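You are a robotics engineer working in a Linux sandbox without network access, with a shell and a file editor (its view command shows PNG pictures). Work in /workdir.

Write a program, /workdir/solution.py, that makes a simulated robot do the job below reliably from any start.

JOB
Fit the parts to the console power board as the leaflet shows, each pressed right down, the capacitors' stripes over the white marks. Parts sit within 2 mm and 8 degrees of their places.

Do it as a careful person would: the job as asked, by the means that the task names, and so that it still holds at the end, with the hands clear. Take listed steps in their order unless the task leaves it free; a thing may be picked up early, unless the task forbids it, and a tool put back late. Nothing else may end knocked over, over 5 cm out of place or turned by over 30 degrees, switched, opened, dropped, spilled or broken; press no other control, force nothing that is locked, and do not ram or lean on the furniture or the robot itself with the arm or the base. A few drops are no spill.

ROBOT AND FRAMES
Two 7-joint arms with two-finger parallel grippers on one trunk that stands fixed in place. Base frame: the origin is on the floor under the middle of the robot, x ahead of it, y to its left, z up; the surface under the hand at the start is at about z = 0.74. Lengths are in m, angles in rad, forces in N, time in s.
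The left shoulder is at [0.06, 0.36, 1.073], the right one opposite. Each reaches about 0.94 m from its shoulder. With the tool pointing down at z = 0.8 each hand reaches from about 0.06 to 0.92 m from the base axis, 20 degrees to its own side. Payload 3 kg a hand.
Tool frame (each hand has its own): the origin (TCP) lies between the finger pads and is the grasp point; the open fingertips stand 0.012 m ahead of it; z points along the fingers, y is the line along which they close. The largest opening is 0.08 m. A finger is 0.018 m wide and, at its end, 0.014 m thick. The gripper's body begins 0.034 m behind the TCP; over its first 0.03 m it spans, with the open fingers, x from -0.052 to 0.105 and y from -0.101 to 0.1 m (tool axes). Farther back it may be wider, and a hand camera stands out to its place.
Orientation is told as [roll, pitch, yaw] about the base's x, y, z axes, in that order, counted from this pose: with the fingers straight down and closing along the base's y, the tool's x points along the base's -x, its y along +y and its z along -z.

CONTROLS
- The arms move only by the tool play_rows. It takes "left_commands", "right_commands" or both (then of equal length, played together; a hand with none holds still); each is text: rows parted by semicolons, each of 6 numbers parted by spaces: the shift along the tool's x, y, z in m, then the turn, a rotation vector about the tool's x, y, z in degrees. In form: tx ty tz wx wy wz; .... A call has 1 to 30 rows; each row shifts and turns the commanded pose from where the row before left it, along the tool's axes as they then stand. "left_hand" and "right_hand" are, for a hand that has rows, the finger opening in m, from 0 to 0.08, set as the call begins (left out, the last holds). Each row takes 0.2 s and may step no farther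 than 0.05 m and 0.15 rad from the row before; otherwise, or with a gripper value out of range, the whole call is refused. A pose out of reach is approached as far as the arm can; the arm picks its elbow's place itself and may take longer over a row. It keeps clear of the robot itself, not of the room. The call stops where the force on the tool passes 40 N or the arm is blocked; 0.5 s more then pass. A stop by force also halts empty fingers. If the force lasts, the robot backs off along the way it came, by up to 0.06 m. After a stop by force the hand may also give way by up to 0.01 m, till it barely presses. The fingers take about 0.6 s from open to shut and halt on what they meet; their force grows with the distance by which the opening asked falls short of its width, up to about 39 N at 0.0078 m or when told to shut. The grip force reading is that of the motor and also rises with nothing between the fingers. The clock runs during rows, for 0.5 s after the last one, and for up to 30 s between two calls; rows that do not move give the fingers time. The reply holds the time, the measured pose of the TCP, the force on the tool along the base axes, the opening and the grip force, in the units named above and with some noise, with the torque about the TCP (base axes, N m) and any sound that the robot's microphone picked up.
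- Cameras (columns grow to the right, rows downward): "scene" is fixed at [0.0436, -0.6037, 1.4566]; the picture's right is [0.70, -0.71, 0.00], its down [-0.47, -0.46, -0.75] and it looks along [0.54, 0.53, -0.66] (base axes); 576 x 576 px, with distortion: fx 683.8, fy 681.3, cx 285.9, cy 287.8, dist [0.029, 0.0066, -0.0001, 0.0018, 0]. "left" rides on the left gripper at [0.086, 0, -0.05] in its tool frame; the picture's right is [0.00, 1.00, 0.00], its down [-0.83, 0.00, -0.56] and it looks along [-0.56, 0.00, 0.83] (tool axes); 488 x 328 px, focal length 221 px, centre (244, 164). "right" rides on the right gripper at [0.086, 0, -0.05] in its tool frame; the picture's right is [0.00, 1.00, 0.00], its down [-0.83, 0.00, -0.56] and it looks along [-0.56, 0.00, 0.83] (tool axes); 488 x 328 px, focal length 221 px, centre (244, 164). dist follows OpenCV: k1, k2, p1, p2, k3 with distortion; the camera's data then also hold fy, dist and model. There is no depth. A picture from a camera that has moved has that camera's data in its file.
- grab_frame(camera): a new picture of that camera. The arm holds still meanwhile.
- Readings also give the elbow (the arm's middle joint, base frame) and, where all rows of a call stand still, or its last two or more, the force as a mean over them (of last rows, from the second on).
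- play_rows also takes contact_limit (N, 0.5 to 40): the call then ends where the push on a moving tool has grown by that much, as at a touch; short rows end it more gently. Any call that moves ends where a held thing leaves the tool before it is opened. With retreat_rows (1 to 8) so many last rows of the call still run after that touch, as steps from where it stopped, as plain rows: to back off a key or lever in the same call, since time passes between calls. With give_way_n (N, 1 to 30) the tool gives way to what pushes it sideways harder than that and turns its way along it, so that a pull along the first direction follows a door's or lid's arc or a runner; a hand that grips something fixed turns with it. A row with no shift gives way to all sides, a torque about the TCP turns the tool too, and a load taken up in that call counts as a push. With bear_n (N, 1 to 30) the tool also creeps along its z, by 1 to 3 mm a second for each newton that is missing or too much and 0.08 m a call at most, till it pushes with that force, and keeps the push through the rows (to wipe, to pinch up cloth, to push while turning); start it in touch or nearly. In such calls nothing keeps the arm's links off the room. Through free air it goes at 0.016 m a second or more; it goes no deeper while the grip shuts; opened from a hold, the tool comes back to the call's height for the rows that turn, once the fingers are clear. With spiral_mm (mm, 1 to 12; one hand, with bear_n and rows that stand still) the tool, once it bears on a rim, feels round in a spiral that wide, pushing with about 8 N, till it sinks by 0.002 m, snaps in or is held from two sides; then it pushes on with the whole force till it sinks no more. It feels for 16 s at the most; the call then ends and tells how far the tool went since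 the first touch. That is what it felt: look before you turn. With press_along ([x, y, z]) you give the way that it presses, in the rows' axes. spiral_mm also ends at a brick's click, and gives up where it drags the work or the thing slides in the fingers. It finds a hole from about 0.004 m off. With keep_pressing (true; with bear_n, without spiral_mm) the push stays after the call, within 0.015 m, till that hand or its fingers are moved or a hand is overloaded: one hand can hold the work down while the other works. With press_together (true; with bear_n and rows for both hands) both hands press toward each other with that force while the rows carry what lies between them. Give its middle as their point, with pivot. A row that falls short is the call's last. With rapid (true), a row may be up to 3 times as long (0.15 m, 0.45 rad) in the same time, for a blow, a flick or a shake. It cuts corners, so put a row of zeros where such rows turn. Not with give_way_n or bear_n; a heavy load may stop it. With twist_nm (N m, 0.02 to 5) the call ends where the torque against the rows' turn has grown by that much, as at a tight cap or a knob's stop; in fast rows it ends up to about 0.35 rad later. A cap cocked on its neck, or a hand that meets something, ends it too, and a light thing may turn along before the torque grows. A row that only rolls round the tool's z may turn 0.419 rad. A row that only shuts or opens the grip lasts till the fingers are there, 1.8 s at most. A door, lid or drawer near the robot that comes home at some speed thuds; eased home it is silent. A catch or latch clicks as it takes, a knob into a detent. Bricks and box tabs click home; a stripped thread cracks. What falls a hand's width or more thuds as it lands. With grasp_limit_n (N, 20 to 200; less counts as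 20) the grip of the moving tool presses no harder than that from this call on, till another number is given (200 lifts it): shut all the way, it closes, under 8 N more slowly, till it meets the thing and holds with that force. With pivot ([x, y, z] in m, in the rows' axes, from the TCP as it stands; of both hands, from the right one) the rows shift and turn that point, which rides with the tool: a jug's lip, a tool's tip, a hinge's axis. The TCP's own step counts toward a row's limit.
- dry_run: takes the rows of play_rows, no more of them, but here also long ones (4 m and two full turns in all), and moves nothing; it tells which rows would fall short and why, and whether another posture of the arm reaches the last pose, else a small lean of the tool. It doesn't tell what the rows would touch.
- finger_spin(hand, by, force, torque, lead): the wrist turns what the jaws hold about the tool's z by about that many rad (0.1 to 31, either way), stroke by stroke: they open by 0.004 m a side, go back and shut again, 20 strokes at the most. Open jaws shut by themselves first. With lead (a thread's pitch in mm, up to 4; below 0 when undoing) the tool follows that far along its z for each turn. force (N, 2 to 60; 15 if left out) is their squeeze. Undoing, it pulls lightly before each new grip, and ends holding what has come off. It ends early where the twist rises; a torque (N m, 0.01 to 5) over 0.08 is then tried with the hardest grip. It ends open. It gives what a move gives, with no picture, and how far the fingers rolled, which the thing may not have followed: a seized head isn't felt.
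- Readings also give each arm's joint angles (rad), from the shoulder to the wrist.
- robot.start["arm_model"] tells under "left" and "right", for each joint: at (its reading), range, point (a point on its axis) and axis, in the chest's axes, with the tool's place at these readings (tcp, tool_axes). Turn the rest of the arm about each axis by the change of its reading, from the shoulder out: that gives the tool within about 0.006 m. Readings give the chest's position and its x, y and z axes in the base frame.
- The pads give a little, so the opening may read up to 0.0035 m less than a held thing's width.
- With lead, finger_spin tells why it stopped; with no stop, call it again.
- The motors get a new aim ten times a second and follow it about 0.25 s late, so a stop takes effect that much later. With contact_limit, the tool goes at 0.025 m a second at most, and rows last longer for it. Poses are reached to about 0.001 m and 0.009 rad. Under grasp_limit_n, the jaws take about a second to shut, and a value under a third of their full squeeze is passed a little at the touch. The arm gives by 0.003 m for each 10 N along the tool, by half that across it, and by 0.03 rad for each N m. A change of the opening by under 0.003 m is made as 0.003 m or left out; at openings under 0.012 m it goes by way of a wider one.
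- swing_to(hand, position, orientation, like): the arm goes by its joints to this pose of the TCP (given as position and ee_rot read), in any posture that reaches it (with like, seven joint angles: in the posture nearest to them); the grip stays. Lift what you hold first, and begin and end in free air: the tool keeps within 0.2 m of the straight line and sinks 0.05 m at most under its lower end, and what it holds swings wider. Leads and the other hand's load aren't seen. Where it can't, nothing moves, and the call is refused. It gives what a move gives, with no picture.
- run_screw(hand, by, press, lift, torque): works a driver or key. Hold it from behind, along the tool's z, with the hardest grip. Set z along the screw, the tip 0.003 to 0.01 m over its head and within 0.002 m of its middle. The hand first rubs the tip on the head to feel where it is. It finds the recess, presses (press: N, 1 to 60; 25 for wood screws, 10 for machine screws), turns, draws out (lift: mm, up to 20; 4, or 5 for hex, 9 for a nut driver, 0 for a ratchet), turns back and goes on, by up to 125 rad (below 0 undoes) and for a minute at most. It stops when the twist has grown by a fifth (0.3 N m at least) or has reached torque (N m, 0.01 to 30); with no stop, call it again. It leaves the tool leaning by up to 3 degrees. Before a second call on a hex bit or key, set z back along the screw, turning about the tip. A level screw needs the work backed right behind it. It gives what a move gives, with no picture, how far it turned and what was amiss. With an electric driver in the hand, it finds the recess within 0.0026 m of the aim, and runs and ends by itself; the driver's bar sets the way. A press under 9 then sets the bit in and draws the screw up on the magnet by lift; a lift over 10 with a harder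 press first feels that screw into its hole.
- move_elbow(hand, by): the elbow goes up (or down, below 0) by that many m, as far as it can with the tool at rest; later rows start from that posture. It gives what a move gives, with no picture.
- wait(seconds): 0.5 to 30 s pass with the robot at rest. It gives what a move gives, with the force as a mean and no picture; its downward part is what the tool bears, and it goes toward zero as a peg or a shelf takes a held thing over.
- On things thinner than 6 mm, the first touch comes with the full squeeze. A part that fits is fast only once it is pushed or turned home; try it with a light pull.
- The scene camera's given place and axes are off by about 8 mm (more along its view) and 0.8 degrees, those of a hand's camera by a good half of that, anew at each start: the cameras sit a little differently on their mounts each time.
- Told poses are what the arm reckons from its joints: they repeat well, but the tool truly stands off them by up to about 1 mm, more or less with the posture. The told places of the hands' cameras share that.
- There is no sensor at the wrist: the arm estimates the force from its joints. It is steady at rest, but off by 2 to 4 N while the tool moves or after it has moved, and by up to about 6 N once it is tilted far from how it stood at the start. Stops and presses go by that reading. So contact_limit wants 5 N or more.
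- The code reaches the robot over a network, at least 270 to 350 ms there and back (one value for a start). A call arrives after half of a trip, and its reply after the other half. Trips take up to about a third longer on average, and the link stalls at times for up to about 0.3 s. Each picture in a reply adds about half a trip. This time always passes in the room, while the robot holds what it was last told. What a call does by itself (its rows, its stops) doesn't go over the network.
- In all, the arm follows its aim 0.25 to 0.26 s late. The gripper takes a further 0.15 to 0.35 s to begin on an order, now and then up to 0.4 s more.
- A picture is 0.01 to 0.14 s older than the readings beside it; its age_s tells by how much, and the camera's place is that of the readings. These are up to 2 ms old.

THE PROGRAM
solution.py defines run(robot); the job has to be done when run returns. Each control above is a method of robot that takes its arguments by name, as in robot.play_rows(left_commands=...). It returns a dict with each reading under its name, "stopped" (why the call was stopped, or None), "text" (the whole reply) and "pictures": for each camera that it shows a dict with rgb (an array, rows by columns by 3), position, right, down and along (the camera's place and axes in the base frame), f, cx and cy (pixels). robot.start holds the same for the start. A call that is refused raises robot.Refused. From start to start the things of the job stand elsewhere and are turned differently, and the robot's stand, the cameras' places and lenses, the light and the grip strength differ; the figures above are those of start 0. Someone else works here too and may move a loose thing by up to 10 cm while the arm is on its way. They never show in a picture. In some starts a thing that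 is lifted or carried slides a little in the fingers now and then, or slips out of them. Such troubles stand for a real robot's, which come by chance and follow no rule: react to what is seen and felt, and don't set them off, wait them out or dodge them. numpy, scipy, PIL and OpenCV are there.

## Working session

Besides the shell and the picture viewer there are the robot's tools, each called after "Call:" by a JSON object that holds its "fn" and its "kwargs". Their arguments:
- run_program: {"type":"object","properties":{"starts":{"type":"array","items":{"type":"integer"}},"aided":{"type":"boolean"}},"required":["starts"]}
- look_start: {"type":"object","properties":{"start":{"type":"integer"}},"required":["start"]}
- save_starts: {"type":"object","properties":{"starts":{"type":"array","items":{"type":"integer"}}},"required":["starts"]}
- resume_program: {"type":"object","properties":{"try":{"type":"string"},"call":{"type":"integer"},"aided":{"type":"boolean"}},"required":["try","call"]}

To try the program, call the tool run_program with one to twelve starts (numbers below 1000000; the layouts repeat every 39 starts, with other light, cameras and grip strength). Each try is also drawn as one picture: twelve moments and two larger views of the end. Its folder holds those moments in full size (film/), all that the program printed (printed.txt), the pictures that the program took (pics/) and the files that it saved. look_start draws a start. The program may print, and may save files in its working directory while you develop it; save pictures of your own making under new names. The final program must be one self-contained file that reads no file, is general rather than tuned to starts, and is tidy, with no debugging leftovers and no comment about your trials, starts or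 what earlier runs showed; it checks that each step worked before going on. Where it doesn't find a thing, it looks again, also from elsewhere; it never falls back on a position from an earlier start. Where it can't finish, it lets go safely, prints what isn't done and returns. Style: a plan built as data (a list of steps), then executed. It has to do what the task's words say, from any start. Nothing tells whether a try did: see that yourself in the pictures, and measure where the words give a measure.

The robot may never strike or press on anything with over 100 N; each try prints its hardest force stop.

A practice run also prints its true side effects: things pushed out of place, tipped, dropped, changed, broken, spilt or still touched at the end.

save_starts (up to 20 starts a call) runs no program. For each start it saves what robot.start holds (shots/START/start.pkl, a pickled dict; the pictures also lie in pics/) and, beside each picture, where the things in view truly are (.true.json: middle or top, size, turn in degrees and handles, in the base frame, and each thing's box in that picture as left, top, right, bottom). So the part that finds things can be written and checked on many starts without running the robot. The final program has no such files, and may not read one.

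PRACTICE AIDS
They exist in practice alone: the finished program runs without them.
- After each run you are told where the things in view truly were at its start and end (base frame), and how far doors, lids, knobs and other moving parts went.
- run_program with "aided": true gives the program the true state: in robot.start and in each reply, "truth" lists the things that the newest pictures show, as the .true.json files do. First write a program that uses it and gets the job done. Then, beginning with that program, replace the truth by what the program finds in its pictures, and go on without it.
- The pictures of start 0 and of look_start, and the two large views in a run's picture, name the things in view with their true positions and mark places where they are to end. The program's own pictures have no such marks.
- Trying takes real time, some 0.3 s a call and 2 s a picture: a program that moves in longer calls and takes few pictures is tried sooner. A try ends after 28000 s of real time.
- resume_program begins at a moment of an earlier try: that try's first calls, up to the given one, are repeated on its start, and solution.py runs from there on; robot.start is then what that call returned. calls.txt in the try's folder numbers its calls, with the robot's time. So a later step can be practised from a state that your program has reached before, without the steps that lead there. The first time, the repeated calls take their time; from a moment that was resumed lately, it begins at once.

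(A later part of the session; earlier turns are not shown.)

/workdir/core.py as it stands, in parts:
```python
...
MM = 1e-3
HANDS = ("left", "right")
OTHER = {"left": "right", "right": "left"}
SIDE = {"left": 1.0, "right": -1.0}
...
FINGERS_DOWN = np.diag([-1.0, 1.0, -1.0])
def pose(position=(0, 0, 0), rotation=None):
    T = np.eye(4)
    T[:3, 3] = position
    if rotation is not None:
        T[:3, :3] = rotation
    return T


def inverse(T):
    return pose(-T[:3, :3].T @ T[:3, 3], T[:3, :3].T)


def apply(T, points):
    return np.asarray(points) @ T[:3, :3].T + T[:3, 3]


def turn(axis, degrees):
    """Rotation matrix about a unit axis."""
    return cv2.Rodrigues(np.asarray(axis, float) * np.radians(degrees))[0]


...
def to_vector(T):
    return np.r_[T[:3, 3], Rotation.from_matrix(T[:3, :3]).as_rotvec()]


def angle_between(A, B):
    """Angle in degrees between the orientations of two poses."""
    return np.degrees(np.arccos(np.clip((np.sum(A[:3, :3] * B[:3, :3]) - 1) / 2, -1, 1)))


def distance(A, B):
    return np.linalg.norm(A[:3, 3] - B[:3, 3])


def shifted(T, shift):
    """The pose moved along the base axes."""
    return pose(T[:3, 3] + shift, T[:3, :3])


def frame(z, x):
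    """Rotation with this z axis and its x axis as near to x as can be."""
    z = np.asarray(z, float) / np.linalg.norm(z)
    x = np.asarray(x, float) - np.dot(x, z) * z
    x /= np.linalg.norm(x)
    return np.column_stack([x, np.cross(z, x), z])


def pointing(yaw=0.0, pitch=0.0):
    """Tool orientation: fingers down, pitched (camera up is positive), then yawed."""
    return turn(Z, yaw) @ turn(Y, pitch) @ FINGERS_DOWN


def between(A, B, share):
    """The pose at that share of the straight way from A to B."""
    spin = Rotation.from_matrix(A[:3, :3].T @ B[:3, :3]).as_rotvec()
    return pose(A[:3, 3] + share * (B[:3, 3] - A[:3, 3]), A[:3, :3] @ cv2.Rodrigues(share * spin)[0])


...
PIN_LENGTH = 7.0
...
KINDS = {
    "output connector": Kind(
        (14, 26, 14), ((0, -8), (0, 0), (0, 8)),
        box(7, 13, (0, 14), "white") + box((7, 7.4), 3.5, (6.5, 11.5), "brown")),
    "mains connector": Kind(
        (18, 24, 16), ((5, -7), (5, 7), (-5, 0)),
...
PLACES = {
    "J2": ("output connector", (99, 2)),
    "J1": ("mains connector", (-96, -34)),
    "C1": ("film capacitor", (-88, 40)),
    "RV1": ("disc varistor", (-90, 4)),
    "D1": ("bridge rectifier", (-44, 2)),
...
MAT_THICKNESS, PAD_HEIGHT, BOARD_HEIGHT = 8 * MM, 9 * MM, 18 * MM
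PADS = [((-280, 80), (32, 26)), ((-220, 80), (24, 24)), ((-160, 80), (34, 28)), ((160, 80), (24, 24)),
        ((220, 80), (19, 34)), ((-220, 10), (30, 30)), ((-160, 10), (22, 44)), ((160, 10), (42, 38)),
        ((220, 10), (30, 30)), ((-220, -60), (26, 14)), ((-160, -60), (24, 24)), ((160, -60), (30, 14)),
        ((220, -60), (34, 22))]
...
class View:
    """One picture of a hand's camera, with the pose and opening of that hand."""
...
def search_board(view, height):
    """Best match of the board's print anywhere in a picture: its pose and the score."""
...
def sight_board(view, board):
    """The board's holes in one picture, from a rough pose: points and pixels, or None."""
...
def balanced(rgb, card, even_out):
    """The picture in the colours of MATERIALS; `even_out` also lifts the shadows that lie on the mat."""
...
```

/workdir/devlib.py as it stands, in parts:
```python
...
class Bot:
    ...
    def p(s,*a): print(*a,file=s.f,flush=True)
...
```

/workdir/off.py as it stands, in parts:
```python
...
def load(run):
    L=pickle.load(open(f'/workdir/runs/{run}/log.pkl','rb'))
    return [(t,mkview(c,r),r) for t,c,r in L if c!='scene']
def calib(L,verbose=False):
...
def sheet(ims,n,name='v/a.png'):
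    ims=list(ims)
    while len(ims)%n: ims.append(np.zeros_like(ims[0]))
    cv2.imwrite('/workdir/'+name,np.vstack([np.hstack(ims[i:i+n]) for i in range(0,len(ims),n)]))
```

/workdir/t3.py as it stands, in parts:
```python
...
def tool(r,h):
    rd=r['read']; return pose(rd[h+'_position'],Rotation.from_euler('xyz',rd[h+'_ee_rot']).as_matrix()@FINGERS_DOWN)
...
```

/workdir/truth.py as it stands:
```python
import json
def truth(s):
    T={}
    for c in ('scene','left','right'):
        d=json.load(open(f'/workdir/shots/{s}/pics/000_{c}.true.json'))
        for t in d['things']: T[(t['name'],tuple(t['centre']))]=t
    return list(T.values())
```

```bash
cd /workdir && df -h . | tail -1; ls runs/007_start10/pics | head -8; head -5 runs/007_start10/calls.txt | cut -c1-200; python3 - <<'E'
import pickle,cv2,glob,numpy as np
L=pickle.load(open('runs/007_start10/log.pkl','rb'))
f=sorted(glob.glob('runs/007_start10/pics/*.png'))
print(len(L),len(f),f[:5])
t,c,r=L[0]
for g in f[:5]:
    im=cv2.imread(g)[...,::-1]
    if im.shape==r['pictures'][c]['rgb'].shape: print(g,np.abs(im.astype(int)-r['pictures'][c]['rgb']).max())
print({k:v for k,v in r['pictures'][c].items() if k!='rgb'})
print(r['read']['stops so far'])
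E
python3 -c "
from truth import truth
for t in truth(0):
    print(t)
"; grep -i -h "ticket\|table" shots/0/pics/*.true.json | head -3 | cut -c1-300
```

```text
/dev/vda        252G  2.1G   80G   3% /
000_left.json
000_left.png
000_right.json
000_right.png
000_scene.json
000_scene.png
005_right.json
005_right.png
1 2.5 s play_rows
2 4.5 s play_rows
3 6.5 s play_rows
4 6.9 s grab_frame
5 9.0 s play_rows
19 22 ['runs/007_start10/pics/000_left.png', 'runs/007_start10/pics/000_right.png', 'runs/007_start10/pics/000_scene.png', 'runs/007_start10/pics/005_right.png', 'runs/007_start10/pics/007_right.png']
runs/007_start10/pics/000_left.png 231
runs/007_start10/pics/000_right.png 255
runs/007_start10/pics/005_right.png 0
runs/007_start10/pics/007_right.png 239
{'position': array([0.5423, 0.0098, 0.9298]), 'right': array([-0.0017,  1.    , -0.0012]), 'down': array([0.8267, 0.0021, 0.5627]), 'along': array([ 0.5627, -0.    , -0.8267]), 'f': 220.8, 'cx': 244.0, 'cy': 164.0, 'age_s': 0.033}
{'name': 'mains connector', 'centre': [0.357, 0.137, 0.751], 'size': [0.018, 0.024, 0.023], 'yaw': 155.0, 'tilt': 180, 'foot_top_z': [0.74, 0.763]}
{'name': 'disc varistor', 'centre': [0.465, 0.13, 0.763], 'size': [0.018, 0.006, 0.027], 'yaw': -90.0, 'tilt': 0, 'foot_top_z': [0.75, 0.777]}
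{'name': 'film capacitor', 'centre': [0.605, -0.31, 0.763], 'size': [0.026, 0.011, 0.026], 'yaw': 0.0, 'tilt': 0, 'foot_top_z': [0.75, 0.776], 'box': [296, 121, 307, 139]}
{'name': 'copper choke', 'centre': [0.456, -0.165, 0.758], 'size': [0.026, 0.02, 0.032], 'yaw': 140.0, 'tilt': 90, 'foot_top_z': [0.748, 0.768], 'box': [400, 18, 432, 49]}
{'name': 'bridge rectifier', 'centre': [0.465, -0.25, 0.763], 'size': [0.022, 0.006, 0.026], 'yaw': 90.0, 'tilt': 0, 'foot_top_z': [0.75, 0.776], 'box': [346, 38, 368, 44]}
{'name': 'large capacitor', 'centre': [0.486, 0.325, 0.751], 'size': [0.022, 0.022, 0.043], 'yaw': -43.0, 'tilt': 90, 'foot_top_z': [0.736, 0.766]}
{'name': 'large capacitor', 'centre': [0.509, -0.299, 0.759], 'size': [0.022, 0.022, 0.043], 'yaw': 2.0, 'tilt': 90, 'foot_top_z': [0.746, 0.771], 'box': [302, 64, 332, 80]}
{'name': 'transistor heat sink', 'centre': [0.39, -0.058, 0.756], 'size': [0.036, 0.016, 0.039], 'yaw': -94.0, 'tilt': 90, 'foot_top_z': [0.748, 0.764]}
{'name': 'transformer', 'centre': [0.508, -0.404, 0.765], 'size': [0.034, 0.03, 0.035], 'yaw': -136.0, 'tilt': 0, 'foot_top_z': [0.748, 0.783], 'box': [236, 55, 264, 86]}
{'name': 'small capacitor', 'centre': [0.725, 0.157, 0.748], 'size': [0.016, 0.016, 0.032], 'yaw': 175.0, 'tilt': 90, 'foot_top_z': [0.737, 0.759]}
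{'name': 'small capacitor', 'centre': [0.654, -0.251, 0.756], 'size': [0.016, 0.016, 0.032], 'yaw': -84.0, 'tilt': 90, 'foot_top_z': [0.746, 0.766], 'box': [321, 143, 331, 159]}
{'name': 'small capacitor', 'centre': [0.49, 0.05, 0.756], 'size': [0.016, 0.016, 0.032], 'yaw': 175.0, 'tilt': 90, 'foot_top_z': [0.747, 0.765]}
{'name': 'output connector', 'centre': [0.414, -0.286, 0.755], 'size': [0.014, 0.026, 0.021], 'yaw': -73.0, 'tilt': 90, 'foot_top_z': [0.748, 0.762], 'box': [328, 0, 346, 11]}
{'name': 'leaflet', 'centre': [0.78, -0.09, 0.873], 'size': [0.42, 0.193, 0.265], 'yaw': -90.0, 'tilt': 0, 'foot_top_z': [0.74, 1.005], 'box': [288, 160, 488, 328]}
{'name': 'console power board', 'centre': [0.565, -0.09, 0.757], 'size': [0.238, 0.138, 0.018], 'yaw': -90.0, 'tilt': 0, 'foot_top_z': [0.748, 0.766], 'box': [350, 62, 488, 143]}
{'name': 'green job tray', 'centre': [0.525, -0.09, 0.767], 'size': [0.66, 0.3, 0.054], 'yaw': -90.0, 'tilt': 0, 'foot_top_z': [0.74, 0.794], 'box': [239, 0, 488, 157]}Traceback (most recent call last):
  File "<stdin>", line 10, in <module>
KeyError: 'stops so far'
```

```bash
cd /workdir && cat > t9.py <<'E'
from off import *
L=load('005_start16'); board,m,S=calib(L)
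V=[v for t,v,r in L if t=='board']
sheet([cv2.resize(cv2.rotate(v.rgb[...,::-1],cv2.ROTATE_180),None,fx=2,fy=2,interpolation=cv2.INTER_CUBIC) for v in (V[0],V[2],V[4],V[12])],2)
E
python3 t9.py
```

```text
(no output)
```

View /workdir/v/a.png

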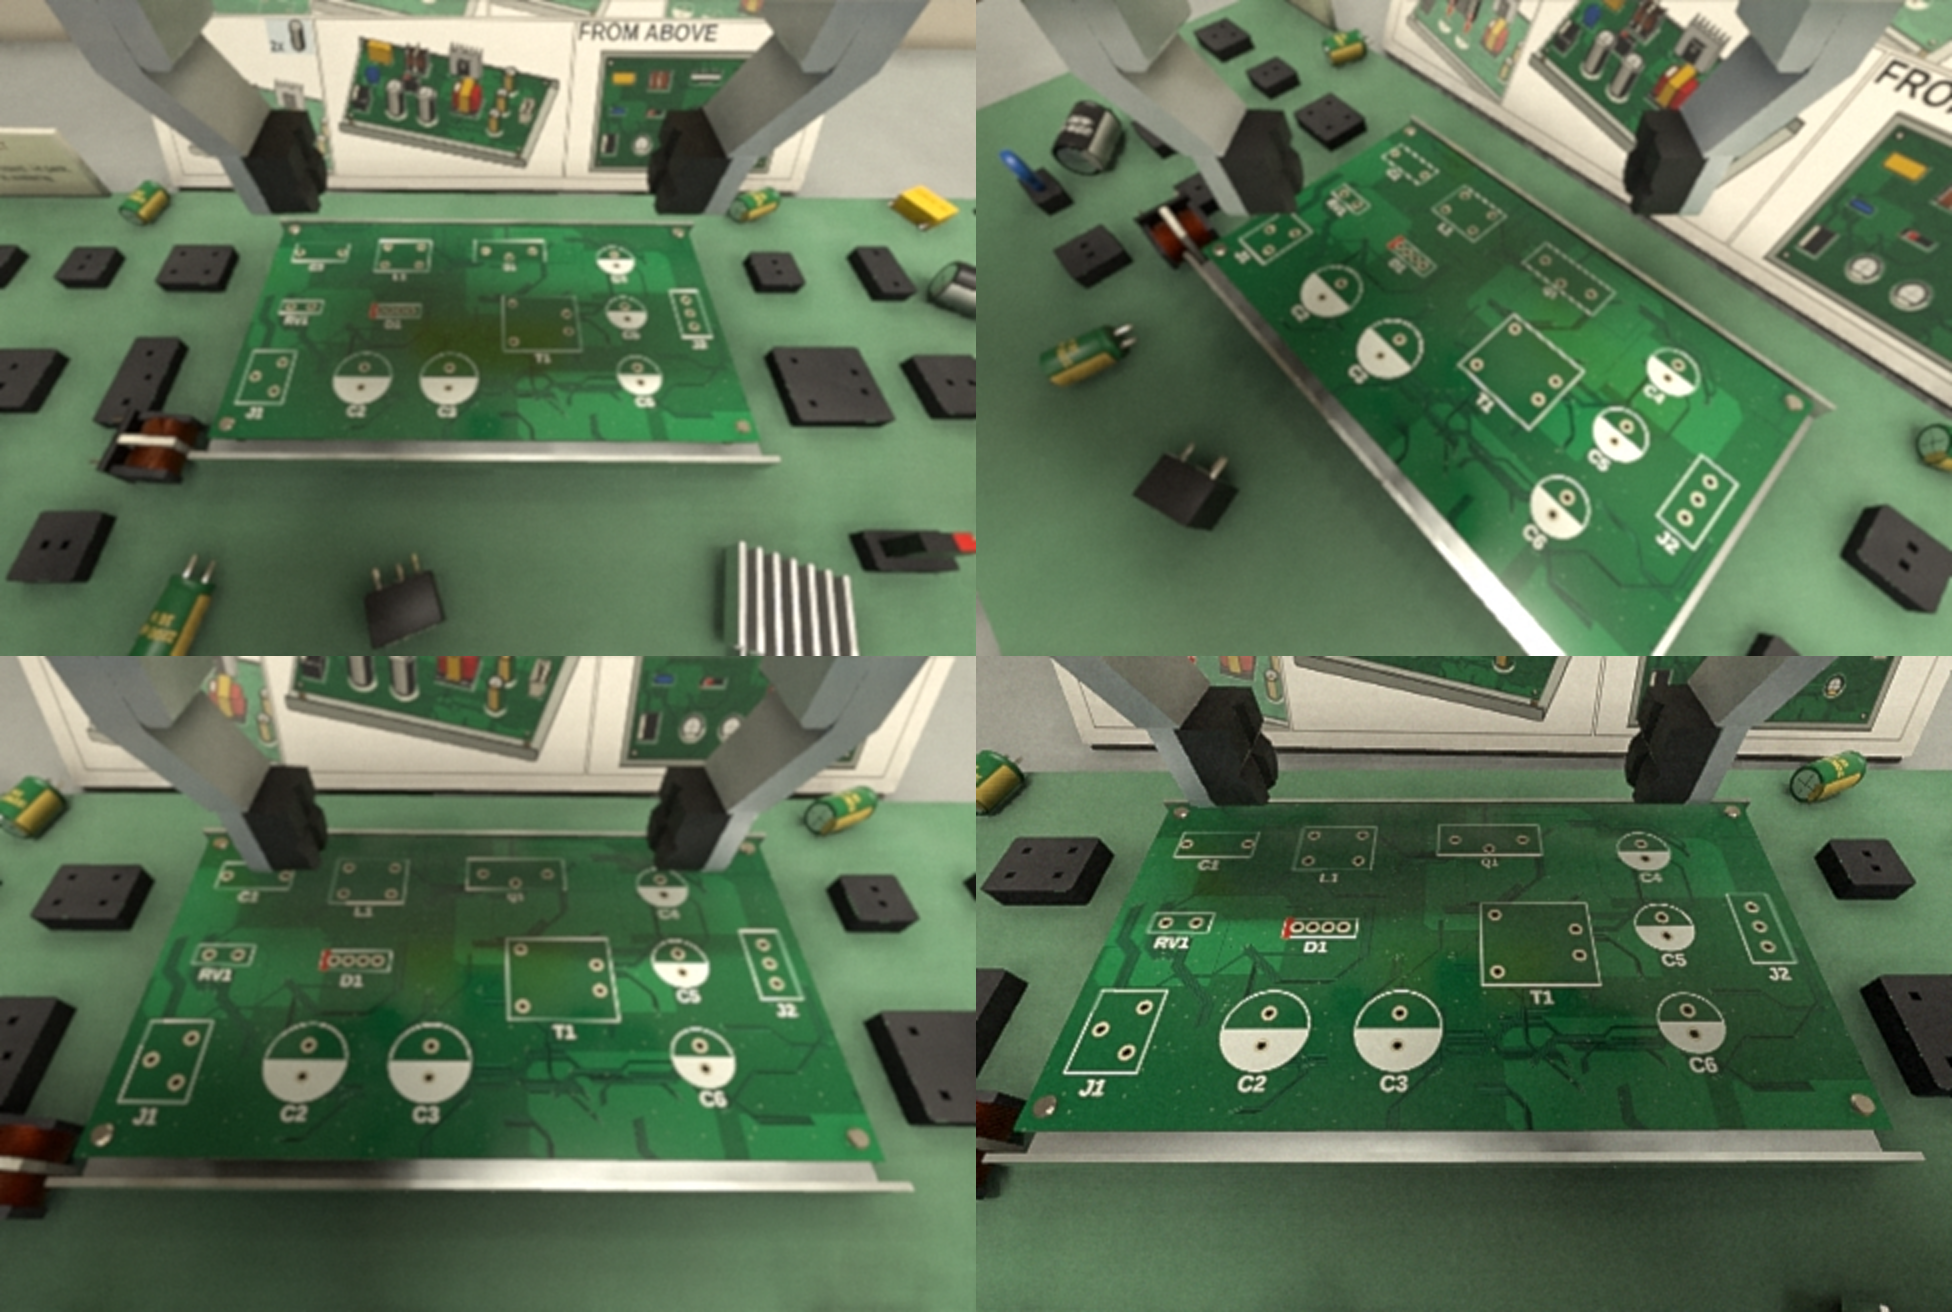

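```bash
cd /workdir && cat > src/60_solids.py <<'E'

# --------------------------------------------------------------------------------- clearances

FAR = 30 * MM


@dataclass
class Solids:
    """Boxes, and cylinders about their own z axis, for checking clearances."""
    centres: np.ndarray
    axes: np.ndarray
    halves: np.ndarray
    round: np.ndarray

    def __add__(self, other):
        return Solids(*(np.concatenate(pair) for pair in zip(vars(self).values(), vars(other).values())))

    def __getitem__(self, index):
        return Solids(*(column[index] for column in vars(self).values()))

    def at(self, poses):
        """The solids at one pose, or at each of several."""
        poses = np.reshape(poses, (-1, 1, 4, 4))
        centres = (poses[..., :3, :3] @ self.centres[..., None])[..., 0] + poses[..., :3, 3]
        return Solids(centres.reshape(-1, 3), (poses[..., :3, :3] @ self.axes).reshape(-1, 3, 3),
                      np.tile(self.halves, (len(poses), 1)), np.tile(self.round, len(poses)))

    def reach(self, directions):
        """How far each solid reaches from its centre along each of its directions."""
        spans = np.abs(directions @ self.axes) * self.halves[:, None]
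        return np.where(self.round[:, None], np.hypot(spans[..., 0], spans[..., 1]) + spans[..., 2], spans.sum(-1))


def solid(x, y, z, round=False):
    """One solid from its extents in mm; a side given as one number reaches that far both ways."""
    ends = np.array([(-side, side) if np.isscalar(side) else side for side in (x, y, z)]) * MM
    return Solids(ends.mean(1)[None], np.eye(3)[None], np.diff(ends).T / 2, np.array([round]))


NOTHING = solid(0, 0, 0)[:0]


def gaps(moving, poses, fixed):
    """For each pose of the moving solids, a lower bound of their distance to the fixed ones."""
    placed = moving.at(poses)
    result = np.full(len(placed.round), FAR)
    apart = np.abs(placed.centres[:, None] - fixed.centres)
    apart -= placed.reach(np.eye(3))[:, None] + fixed.reach(np.eye(3))
    first, second = np.nonzero(apart.max(-1) < FAR)
    for start in range(0, len(first), 4000):
        a, b = placed[first[start:start + 4000]], fixed[second[start:start + 4000]]
        offset = (b.centres - a.centres)[:, None]
        own, other = a.axes.transpose(0, 2, 1), b.axes.transpose(0, 2, 1)
        radial = [offset - np.sum(offset * axes[:, 2:], -1, keepdims=True) * axes[:, 2:] for axes in (own, other)]
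        directions = np.concatenate([own, other, *radial, np.cross(own[:, :, None], other[:, None]).reshape(-1, 9, 3)], 1)
        length = np.linalg.norm(directions, axis=-1)
        spaces = np.abs(np.sum(directions * offset, -1)) - a.reach(directions) - b.reach(directions)
        spaces = np.where(length > 1e-4, spaces / np.maximum(length, 1e-4), -1)
        np.minimum.at(result, first[start:start + 4000], spaces.max(1))
    return result.reshape(-1, len(moving.round)).min(1)


HAND_BODY = (solid(21, 101, (-97, -34)) + solid((-52, -22), 15, (-80, -45))
             + solid((72, 106), 15, (-78, -47)) + solid((20, 75), 15, (-88, -58))
             + solid(45, 45, (-230, -97), round=True) + solid(88, 88, (-140, -108), round=True))


def finger_solids(opening, narrowest=None):
    """The room that the fingers take at one opening, or on their way to a narrower one."""
    outer, inner = opening / MM / 2, (opening if narrowest is None else narrowest) / MM / 2
    fingers = NOTHING
    for side in (1, -1):
        for half, start, end, z in ((8.8, 0, 14.4, (-6, 12)), (9.5, 0, 20.3, (-16, -6)), (10.5, 6, 26, (-34, -16))):
            fingers += solid(half, sorted((side * (inner + start), side * (outer + end))), z)
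    return fingers


@cache
def part_solids(name, with_pins=True):
    kind = KINDS[name]
    body = solid(kind.size[0] / 2, kind.size[1] / 2, (0, kind.size[2]), kind.round)
    (x0, y0), (x1, y1) = np.min(kind.pins, 0) - 0.8, np.max(kind.pins, 0) + 0.8
    return body + solid((x0, x1), (y0, y1), (-PIN_LENGTH, 0)) if with_pins else body
E
cat > src/65_arms.py <<'E'

# --------------------------------------------------------------------------------------- arms

OPEN = 0.08
CAMERA_PLACE = np.array([0.086, 0.0, -0.05])
CAMERA_AXIS = np.array([-0.5625, 0.0, 0.8268])


class Trouble(Exception):
    """A step did not go as planned."""


class Chain:
    """The joints of one arm, to tell beforehand what it can reach."""

    def __init__(self, model, chest):
        self.zero = np.array(model["at"])
        self.low, self.high = np.transpose(model["range"])
        self.low[3] = 0.5
        self.points = apply(chest, model["point"])
        self.axes = np.array(model["axis"]) @ chest[:3, :3].T
        self.axes /= np.linalg.norm(self.axes, axis=1, keepdims=True)
        self.home = chest @ pose(model["tcp"], frame(model["tool_axes"][2], model["tool_axes"][0]))

    def forward(self, joints):
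        """The tool's pose and its Jacobian."""
        R, shift = np.eye(3), np.zeros(3)
        axes, points = np.empty((2, 7, 3))
        for i, angle in enumerate(joints - self.zero):
            axes[i], points[i] = R @ self.axes[i], R @ self.points[i] + shift
            R = R @ cv2.Rodrigues(self.axes[i] * angle)[0]
            shift = points[i] - R @ self.points[i]
        T = pose(shift, R) @ self.home
        return T, np.vstack([np.cross(axes, T[:3, 3] - points).T, axes.T])

    def follow(self, joints, path):
        """The joint angles at the end of a path of poses, or None if the arm cannot follow it."""
        for goal in path:
            for _ in range(8):
                T, J = self.forward(joints)
                error = np.r_[goal[:3, 3] - T[:3, 3], cv2.Rodrigues(goal[:3, :3] @ T[:3, :3].T)[0].ravel()]
                if np.linalg.norm(error) < 4e-3:
                    break
                ease = np.clip(np.minimum(joints - self.low, self.high - joints) / 0.4, 0.15, 1)
                pull = -0.15 * joints * (np.arange(7) == 2)
                step = pull + ease * (J.T @ np.linalg.solve((J * ease) @ J.T + 2e-4 * np.eye(6), error - J @ pull))
                joints = np.clip(joints + step / max(1, np.abs(step).max() / 0.5), self.low + 0.06, self.high - 0.06)
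            else:
                return None
        return joints

    def strain(self, joints):
        """From 0 in an easy posture to about 1 at the end of a joint's range."""
        return np.sum(np.clip(1 - np.minimum(joints - self.low, self.high - joints) / 0.55, 0, 1) ** 2)


def yaw_and_lean(T):
    """A tool's orientation as a turn about the vertical (degrees) and a lean (rotation vector)."""
    axis = np.cross(-Z, T[:3, 2])
    lean = axis * np.arctan2(np.linalg.norm(axis), -T[2, 2]) / max(np.linalg.norm(axis), 1e-9)
    level = cv2.Rodrigues(-lean)[0] @ T[:3, :3] @ FINGERS_DOWN
    return np.degrees(np.arctan2(level[1, 0], level[0, 0])), lean


def nearest_turn(angle, near):
    return near + (angle - near + 180) % 360 - 180


def straight(start, goal, stride=0.035, twist=7.0):
    """Poses along the straight way to a goal, the start left out."""
    count = int(max(1, np.ceil(distance(start, goal) / stride), np.ceil(angle_between(start, goal) / twist)))
    return [between(start, goal, (i + 1) / count) for i in range(count)]


class Arm:
    """One arm: its newest readings, its aim, its camera's calibration and what it holds."""

    def __init__(self, hand, start):
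        self.hand = hand
        self.side = SIDE[hand]
        self.chain = Chain(start["arm_model"][hand], pose(start["chest position"], np.transpose(start["chest axes"])))
        self.park = pose((0.34, 0.44 * self.side, 0.99), pointing())
        self.mount = np.eye(4)
        self.card = None
        self.load = None
        self.read(start)
        self.aim = self.tool
        self.rest = self.chain.follow(self.joints, straight(self.tool, self.park))

    def read(self, reply):
        rotation = Rotation.from_euler("xyz", reply[f"{self.hand}_ee_rot"]).as_matrix() @ FINGERS_DOWN
        self.tool = pose(reply[f"{self.hand}_position"], rotation)
        self.joints = np.array(reply[f"{self.hand}_joint angles"])
        self.opening = reply[f"{self.hand}_opening"]
        self.force = np.array(reply[f"{self.hand}_contact_force"])

    def solids(self):
        """The hand with its load, in the tool frame."""
        hand = HAND_BODY + finger_solids(self.opening)
        return hand + part_solids(self.load.name).at(self.load.pose) if self.load else hand

    def bearing(self, T):
        x, y, _ = T[:3, 3] - self.chain.points[0]
        return np.degrees(np.arctan2(y, x))

    def sweep(self, start, wrist, goal, stride=0.035, twist=7.0):
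        """Poses from a start, with that angle of the last joint, to a goal, turning as the wrist allows."""
        (yaw0, lean0), (yaw1, lean1) = yaw_and_lean(start), yaw_and_lean(goal)
        middle = (self.chain.low[6] + self.chain.high[6]) / 2
        yaw0 = nearest_turn(yaw0, self.bearing(start) + self.side * np.degrees(wrist))
        yaw1 = nearest_turn(yaw1, self.bearing(goal) + self.side * np.degrees(middle))
        turning = np.hypot(yaw1 - yaw0, np.degrees(np.linalg.norm(lean1 - lean0)))
        count = int(max(1, np.ceil(distance(start, goal) / stride), np.ceil(turning / twist)))
        return [pose(start[:3, 3] + share * (goal[:3, 3] - start[:3, 3]),
                     cv2.Rodrigues(lean0 + share * (lean1 - lean0))[0] @ pointing(yaw0 + share * (yaw1 - yaw0)))
                for share in np.arange(1, count + 1) / count]

    def strain_at(self, goal):
        """How awkward a pose is for this arm; infinite if it is out of reach."""
        joints = self.chain.follow(self.rest, self.sweep(self.park, self.rest[6], goal, 0.12, 25))
        return np.inf if joints is None else self.chain.strain(joints)


class Rig:
    """The robot: moves along lists of poses, works the fingers and takes pictures."""

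    def __init__(self, robot):
        self.robot = robot
        self.arms = {hand: Arm(hand, robot.start) for hand in HANDS}

    def other(self, arm):
        return self.arms[OTHER[arm.hand]]

    def take(self, reply):
        for arm in self.arms.values():
            arm.read(reply)
            if distance(arm.tool, arm.aim) > 6 * MM or angle_between(arm.tool, arm.aim) > 2.5:
                arm.aim = arm.tool
        return reply

    def play(self, arm, path, opening=None, **options):
        """Send the tool through the poses, one row each, and return the last reply."""
        if opening is not None:
            options[f"{arm.hand}_hand"] = float(np.clip(opening, 0, OPEN))
        for first in range(0, len(path), 30):
            rows = []
            for goal in path[first:first + 30]:
                step = to_vector(inverse(arm.aim) @ goal)
                rows.append(" ".join(f"{value:.6f}" for value in (*step[:3], *np.degrees(step[3:]))))
                arm.aim = goal
            try:
                reply = self.take(self.robot.play_rows(**{f"{arm.hand}_commands": "; ".join(rows)}, **options))
            except self.robot.Refused as refusal:
                arm.aim = arm.tool
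                raise Trouble(f"the robot refused a move: {refusal}") from refusal
            if reply["stopped"] or "bear_n" in options or arm.aim is arm.tool:
                arm.aim = arm.tool
                break
        return reply

    def move(self, arm, path, opening=None, **options):
        """Follow a path through free air and make sure that the tool got to its end."""
        reply = self.play(arm, [*path, path[-1]], opening, **options)
        if reply["stopped"]:
            raise Trouble(f"the {arm.hand} arm was stopped: {reply['stopped']}")
        if distance(arm.tool, path[-1]) > 6 * MM or angle_between(arm.tool, path[-1]) > 2.5:
            raise Trouble(f"the {arm.hand} arm fell short of its goal")

    def slide(self, arm, goal, stride=0.01, **options):
        self.move(arm, straight(arm.aim, goal, stride), **options)

    def grip(self, arm, opening):
        """Set the fingers and wait until they are there."""
        self.play(arm, [arm.aim] * 5, opening)

    def look(self, arm):
        picture = self.robot.grab_frame(camera=arm.hand)["pictures"][arm.hand]
        told = pose(picture["position"], frame(picture["along"], picture["right"]))
        view = View(arm.hand, picture["rgb"], np.array([picture["f"], picture["cx"], picture["cy"]]),
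                    told, told @ arm.mount, arm.tool, arm.opening)
        if arm.card is not None:
            view.colours = balanced(view.rgb, arm.card, True)
        return view


def viewpoint(target, away, rotation):
    """The tool pose, so turned, at which its camera looks straight at a point from that far away."""
    return pose(target - rotation @ (CAMERA_PLACE + away * CAMERA_AXIS), rotation)
E
cat > src/70_bench.py <<'E'

# ---------------------------------------------------------------------------------- the bench

BOARD_SOLIDS = solid(119, 69, (-18, 1))
TRAY_SOLIDS = sum((solid((x - width / 2, x + width / 2), (y - depth / 2, y + depth / 2), (0, 9))
                   for (x, y), (width, depth) in PADS),
                  solid(330, 150, (-8, 0)) + solid((-327, -253), (130, 150), (0, 46)) + solid(900, (-175, 600), (-40, -8)))
LEAFLET_LEAN = pose(rotation=turn(X, -20))
LEAFLET_SOLIDS = solid(210, (0, 6), (0, 282)).at(LEAFLET_LEAN) + solid(210, (0, 193), (0, 8))


@dataclass(eq=False)
class Part:
    """A part: its kind, and its pose in the frame of the base, the board or the tool that holds it."""
    name: str
    pose: np.ndarray
    score: float = 0.0

    @property
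    def middle(self):
        return apply(self.pose, KINDS[self.name].middle)


class Bench:
    """What is known of the things on the table."""

    def __init__(self, board):
        self.board = board
        self.tray = board @ pose((0, -40 * MM, -BOARD_HEIGHT))
        self.leaflet = board @ pose((0, 118.5 * MM, -BOARD_HEIGHT - MAT_THICKNESS))
        self.leaflet_found = False
        self.loose = []
        self.fitted = {}

    def seat(self, place):
        """The pose of the part that belongs on a footprint."""
        return self.board @ pose((*np.array(PLACES[place][1]) * MM, 0))

    def obstacles(self, but=None):
        shifts = [0.0] if self.leaflet_found else [-0.12, 0.12]
        solids = (TRAY_SOLIDS.at(self.tray) + BOARD_SOLIDS.at(self.board)
                  + LEAFLET_SOLIDS.at([self.leaflet @ pose(shift * X) for shift in shifts]))
        for place in self.fitted:
            solids += part_solids(PLACES[place][0], False).at(self.seat(place))
        for part in self.loose:
            if part is not but:
                solids += part_solids(part.name).at(part.pose)
        return solids
E
cat > src/80_work.py <<'E'

# ----------------------------------------------------------------------- travelling and looking

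# Views of the board for calibrating a camera: pitch and yaw of the tool, and distance.
CALIBRATION_VIEWS = ((0, 0, 0.21), (12, 70, 0.17), (5, 0, 0.14), (12, -70, 0.17), (25, 0, 0.19))
# Views that cover the table: camera place beside the tray's middle, pitch of the tool.
SURVEY_VIEWS = {
    "left": ((0.0, 0.0, 12), (-0.17, 0.0, 12), (-0.34, 0.02, 12), (-0.34, -0.13, 25), (-0.17, -0.13, 25)),
    "right": ((0.0, -0.13, 25), (0.17, -0.13, 25), (0.34, -0.13, 25), (0.34, 0.02, 12), (0.17, 0.0, 12)),
}
FINGER_BIAS = np.array([0.9, 0.0, -0.1]) * MM


class Worker:
    """Moves the hands about the bench without touching anything, and keeps track of what is on it."""

    def __init__(self, robot):
        self.rig = Rig(robot)
        self.arms = list(self.rig.arms.values())
        self.bench = None

    def obstacles(self, arm):
        other = self.rig.other(arm)
        return other.solids().at(other.tool) + (self.bench.obstacles() if self.bench else NOTHING)

    def route(self, arm, goal, opening=None):
        """A path to a pose that keeps clear of everything, or None."""
        start, obstacles, body = arm.aim, self.obstacles(arm), arm.solids()
        if opening is not None:
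            body += finger_solids(max(opening, arm.opening), min(opening, arm.opening))
        room = min(20 * MM, gaps(body, [start, goal], obstacles).min() - 1 * MM)
        detours = [()]
        if self.bench:
            table, front = self.bench.tray[2, 3], self.bench.tray[0, 3] - 0.03
            for height in (table + 0.10, table + 0.17):
                up, down = (shifted(T, max(0.0, height - T[2, 3]) * Z) for T in (start, goal))
                back, forth = (shifted(T, min(0.0, front - T[0, 3]) * X) for T in (up, down))
                detours += [(up, down), (up, forth, down), (up, back, down), (up, back, forth, down)]
        for corners in detours:
            path, joints, last = [], arm.joints, start
            for corner in (*corners, goal):
                if distance(last, corner) < 1e-6 and angle_between(last, corner) < 0.01:
                    continue
                leg = arm.sweep(last, joints[6], corner)
                if gaps(body, arm.sweep(last, joints[6], corner, 0.012, 6), obstacles).min() < room:
                    break
                joints, last = arm.chain.follow(joints, leg), corner
                if joints is None:
                    break
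                path += [*leg, corner]
            else:
                return path[:-1] or [goal]
        return None

    def go(self, arm, goal, opening=None):
        """Travel to a pose in free air; the other hand first gets out of the way."""
        other = self.rig.other(arm)
        if not other.load and distance(other.tool, other.park) > 0.02 and self.crowds(other, goal):
            self.travel(other, other.park)
        self.travel(arm, goal, opening)

    @staticmethod
    def crowds(other, goal):
        return other.side * (other.tool[1, 3] - goal[1, 3]) < 0.36 or other.side * other.tool[1, 3] < 0.05

    def travel(self, arm, goal, opening=None):
        path = self.route(arm, goal, opening)
        if path is None:
            raise Trouble(f"no clear way for the {arm.hand} hand")
        self.rig.move(arm, path, opening)

    def look_from(self, arm, goal):
        """A picture from a pose, or None if the hand cannot get there."""
        if np.isinf(arm.strain_at(goal)):
            return None
        if self.bench and gaps(HAND_BODY + finger_solids(OPEN), goal, self.bench.obstacles())[0] < 12 * MM:
            return None
        try:
            self.go(arm, goal, OPEN)
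        except Trouble:
            return None
        return self.rig.look(arm)

    def find_board(self):
        """Search for the board, from one place after another."""
        for x, y in ((0.42, 0.0), (0.36, -0.2), (0.36, 0.2), (0.46, 0.0)):
            arm = self.rig.arms["left" if y >= 0 else "right"]
            view = self.look_from(arm, pose((x, y, 1.0), pointing()))
            if view:
                board, score = search_board(view, 0.765)
                if score > 0.35 and (sighting := sight_board(view, board)):
                    position, x_axis = sighting[2][:3, 3], sighting[2][:3, 0]
                    return pose((*position[:2], board[2, 3]), frame(Z, x_axis))
        raise Trouble("the board is nowhere to be seen")

    def gather(self):
        for arm in self.arms:
            self.rig.move(arm, straight(arm.aim, shifted(arm.aim, (min(0.0, 0.45 - arm.aim[0, 3]), 0, 0.02))))
        self.bench = Bench(self.find_board())
        board, tray = self.bench.board, self.bench.tray
        for arm in self.arms:
            for pitch, yaw, away in CALIBRATION_VIEWS:
                view = self.look_from(arm, viewpoint(apply(board, (0, -0.01, 0)), away, pointing(yaw, pitch)))
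                trace("calib", arm.hand, view is not None)  # DBG
            for u, v, pitch in SURVEY_VIEWS[arm.hand]:
                view = self.look_from(arm, viewpoint(apply(tray, (u, v, 0.25)), 0, pointing(0, pitch)))
                trace("survey", arm.hand, view is not None)  # DBG
E
cat > harness.py <<'E'


# ---- development harness
import pickle as _pickle, time as _time, traceback as _traceback
np.set_printoptions(precision=2, suppress=True, linewidth=200)
_state = {"calls": 0, "t": 0.0}


def trace(*words):
    with open("trace.txt", "a") as f:
        print(f"[{_state['calls']} {_state['t']:.0f}s cpu{_time.process_time():.0f}]", *words, file=f)


class _Proxy:
    def __init__(self, robot):
        self._robot, self.Refused, self._log = robot, robot.Refused, open("log.pkl", "wb")
        self.start = self._keep("start", {}, robot.start)

    def _keep(self, name, args, reply):
        slim = dict(reply)
        slim["pictures"] = {c: {**p, "rgb": cv2.imencode(".png", p["rgb"])[1]} for c, p in (reply.get("pictures") or {}).items()}
        _pickle.dump((name, args, slim), self._log)
        self._log.flush()
        _state["t"] = reply.get("time", _state["t"])
        if reply.get("stopped") or "heard" in reply.get("text", ""):
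            trace("   reply:", reply.get("stopped"), [l for l in reply["text"].split("\n") if "heard" in l or "went" in l])
        return {k: v for k, v in reply.items() if k != "truth"}

    def __getattr__(self, name):
        def call(**args):
            _state["calls"] += 1
            try:
                return self._keep(name, args, getattr(self._robot, name)(**args))
            except self.Refused as e:
                _pickle.dump((name, args, {"refused": str(e)}), self._log)
                raise
        return call


_run = run


def run(robot):
    cv2.setNumThreads(1)
    try:
        _run(_Proxy(robot))
    except Exception:
        trace(_traceback.format_exc())
        print(_traceback.format_exc()[-600:])
    trace("end")
E
cat > src/99_run.py <<'E'


def run(robot):
    Worker(robot).gather()
E
cat > build.sh <<'E'
#!/bin/sh
# core.py: importable offline; solution.py: with harness (dev) or stripped (final)
cd /workdir; cat src/*.py > core.py; printf '\n\ndef trace(*words):\n    print(*words)\n' >> core.py
if [ "$1" = final ]; then cat src/*.py | grep -v '# DBG' > solution.py; else cat src/*.py harness.py > solution.py; fi
E
./build.sh; cat > t10.py <<'E'
from off import *
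s=pickle.load(open('shots/6/start.pkl','rb'))
for h in HANDS:
    a=Arm(h,s); print(h,a.rest, to_vector(inverse(a.chain.forward(a.joints)[0])@a.tool))
    t0=time.time()
    for x in (0.25,0.5,0.7,0.8,0.85):
        print(x,np.array([a.strain_at(pose((x,y,0.76),pointing(0))) for y in np.arange(-0.4,0.45,0.1)]))
    print(np.array([a.strain_at(pose((0.55,0.1*a.side,0.76),pointing(y))) for y in range(-180,180,15)]))
    print((time.time()-t0)/69)
E
python3 t10.py
```

```text
left [-0.12 -0.76 -0.17  2.96 -0.14  0.94 -0.16] [ 0.  0.  0. -0.  0. -0.]
0.25 [inf inf inf inf inf inf inf inf inf]
0.5 [ inf 0.36 0.   0.   0.   0.   0.   0.01 0.01]
0.7 [ inf  inf  inf 0.19 0.   0.   0.   0.   0.  ]
0.8 [ inf  inf  inf  inf  inf 0.06 0.   0.   0.  ]
0.85 [ inf  inf  inf  inf  inf  inf  inf 0.31 0.27]
[0.   0.   0.   0.   0.   0.   0.   0.   0.   0.   0.   0.   0.   0.   0.   0.   0.06 0.55 0.79  inf 0.76 0.19 0.   0.  ]
0.003439536993054376
right [-0.12 -0.76 -0.18  2.96 -0.15  0.93 -0.16] [-0. -0. -0.  0. -0.  0.]
0.25 [inf inf inf inf inf inf inf inf inf]
0.5 [0.01 0.01 0.   0.   0.   0.   0.   0.36  inf]
0.7 [0.   0.   0.   0.   0.   0.18  inf  inf  inf]
0.8 [0.   0.   0.   0.06  inf  inf  inf  inf  inf]
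0.85 [0.26 0.3   inf  inf  inf  inf  inf  inf  inf]
[0.   0.   0.   0.2  0.78  inf 0.79 0.54 0.06 0.   0.   0.   0.   0.   0.   0.   0.   0.   0.   0.   0.   0.   0.   0.  ]
0.0028017949366915054
```

```bash
cd /workdir && python3 - <<'E'
s=open('src/65_arms.py').read()
s=s.replace("self.park = pose((0.34, 0.44 * self.side, 0.99), pointing())","self.park = pose((0.44, 0.48 * self.side, 1.02), pointing())")
s=s.replace("""        joints = self.chain.follow(self.rest, self.sweep(self.park, self.rest[6], goal, 0.12, 25))
""","""        joints = self.rest.copy()
        joints[0] -= self.side * np.radians(self.bearing(goal) - self.bearing(self.park))
        joints = self.chain.follow(joints, self.sweep(self.chain.forward(joints)[0], joints[6], goal, 0.12, 25))
""")
open('src/65_arms.py','w').write(s)
E
./build.sh; python3 t10.py; cat >> t10.py <<'E'
from truth import truth
A={h:Arm(h,s) for h in HANDS}
for i in range(39):
    for t in truth(i):
        if t['name'] in KINDS:
            n={h:sum(np.isfinite(A[h].strain_at(pose((*t['centre'][:2],z),pointing(y)))) for y in (0,90,180,270) for z in (0.76,0.82)) for h in HANDS}
            if max(n.values())<6: print(i,t['name'],t['centre'],n)
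E
python3 t10.py | tail -n +17
```

```text
left [-0.11 -0.4  -0.19  2.62 -0.09  0.92 -0.23] [ 0.  0.  0. -0.  0. -0.]
0.25 [0.09 0.   0.   0.   0.09 0.57  inf  inf  inf]
0.5 [ inf 0.35 0.   0.   0.   0.   0.   0.01 0.01]
0.7 [ inf  inf  inf 0.19 0.   0.   0.   0.   0.  ]
0.8 [ inf  inf  inf  inf  inf 0.11 0.   0.   0.  ]
0.85 [ inf  inf  inf  inf  inf  inf  inf 0.32 0.27]
[0.   0.   0.   0.   0.   0.   0.   0.   0.   0.   0.   0.   0.   0.   0.   0.   0.   0.07 0.52  inf 0.79 0.3  0.01 0.  ]
0.002680094345756199
right [-0.11 -0.4  -0.2   2.62 -0.09  0.92 -0.23] [-0. -0. -0.  0. -0.  0.]
0.25 [ inf  inf  inf 0.57 0.09 0.   0.   0.   0.1 ]
0.5 [0.01 0.01 0.   0.   0.   0.   0.   0.35  inf]
0.7 [0.   0.   0.   0.   0.   0.19  inf  inf  inf]
0.8 [0.   0.   0.   0.11  inf  inf  inf  inf  inf]
0.85 [0.26 0.31  inf  inf  inf  inf  inf  inf  inf]
[0.   0.   0.01 0.3  0.79  inf 0.52 0.07 0.   0.   0.   0.   0.   0.   0.   0.   0.   0.   0.   0.   0.   0.   0.   0.  ]
0.0026122970857482023
```

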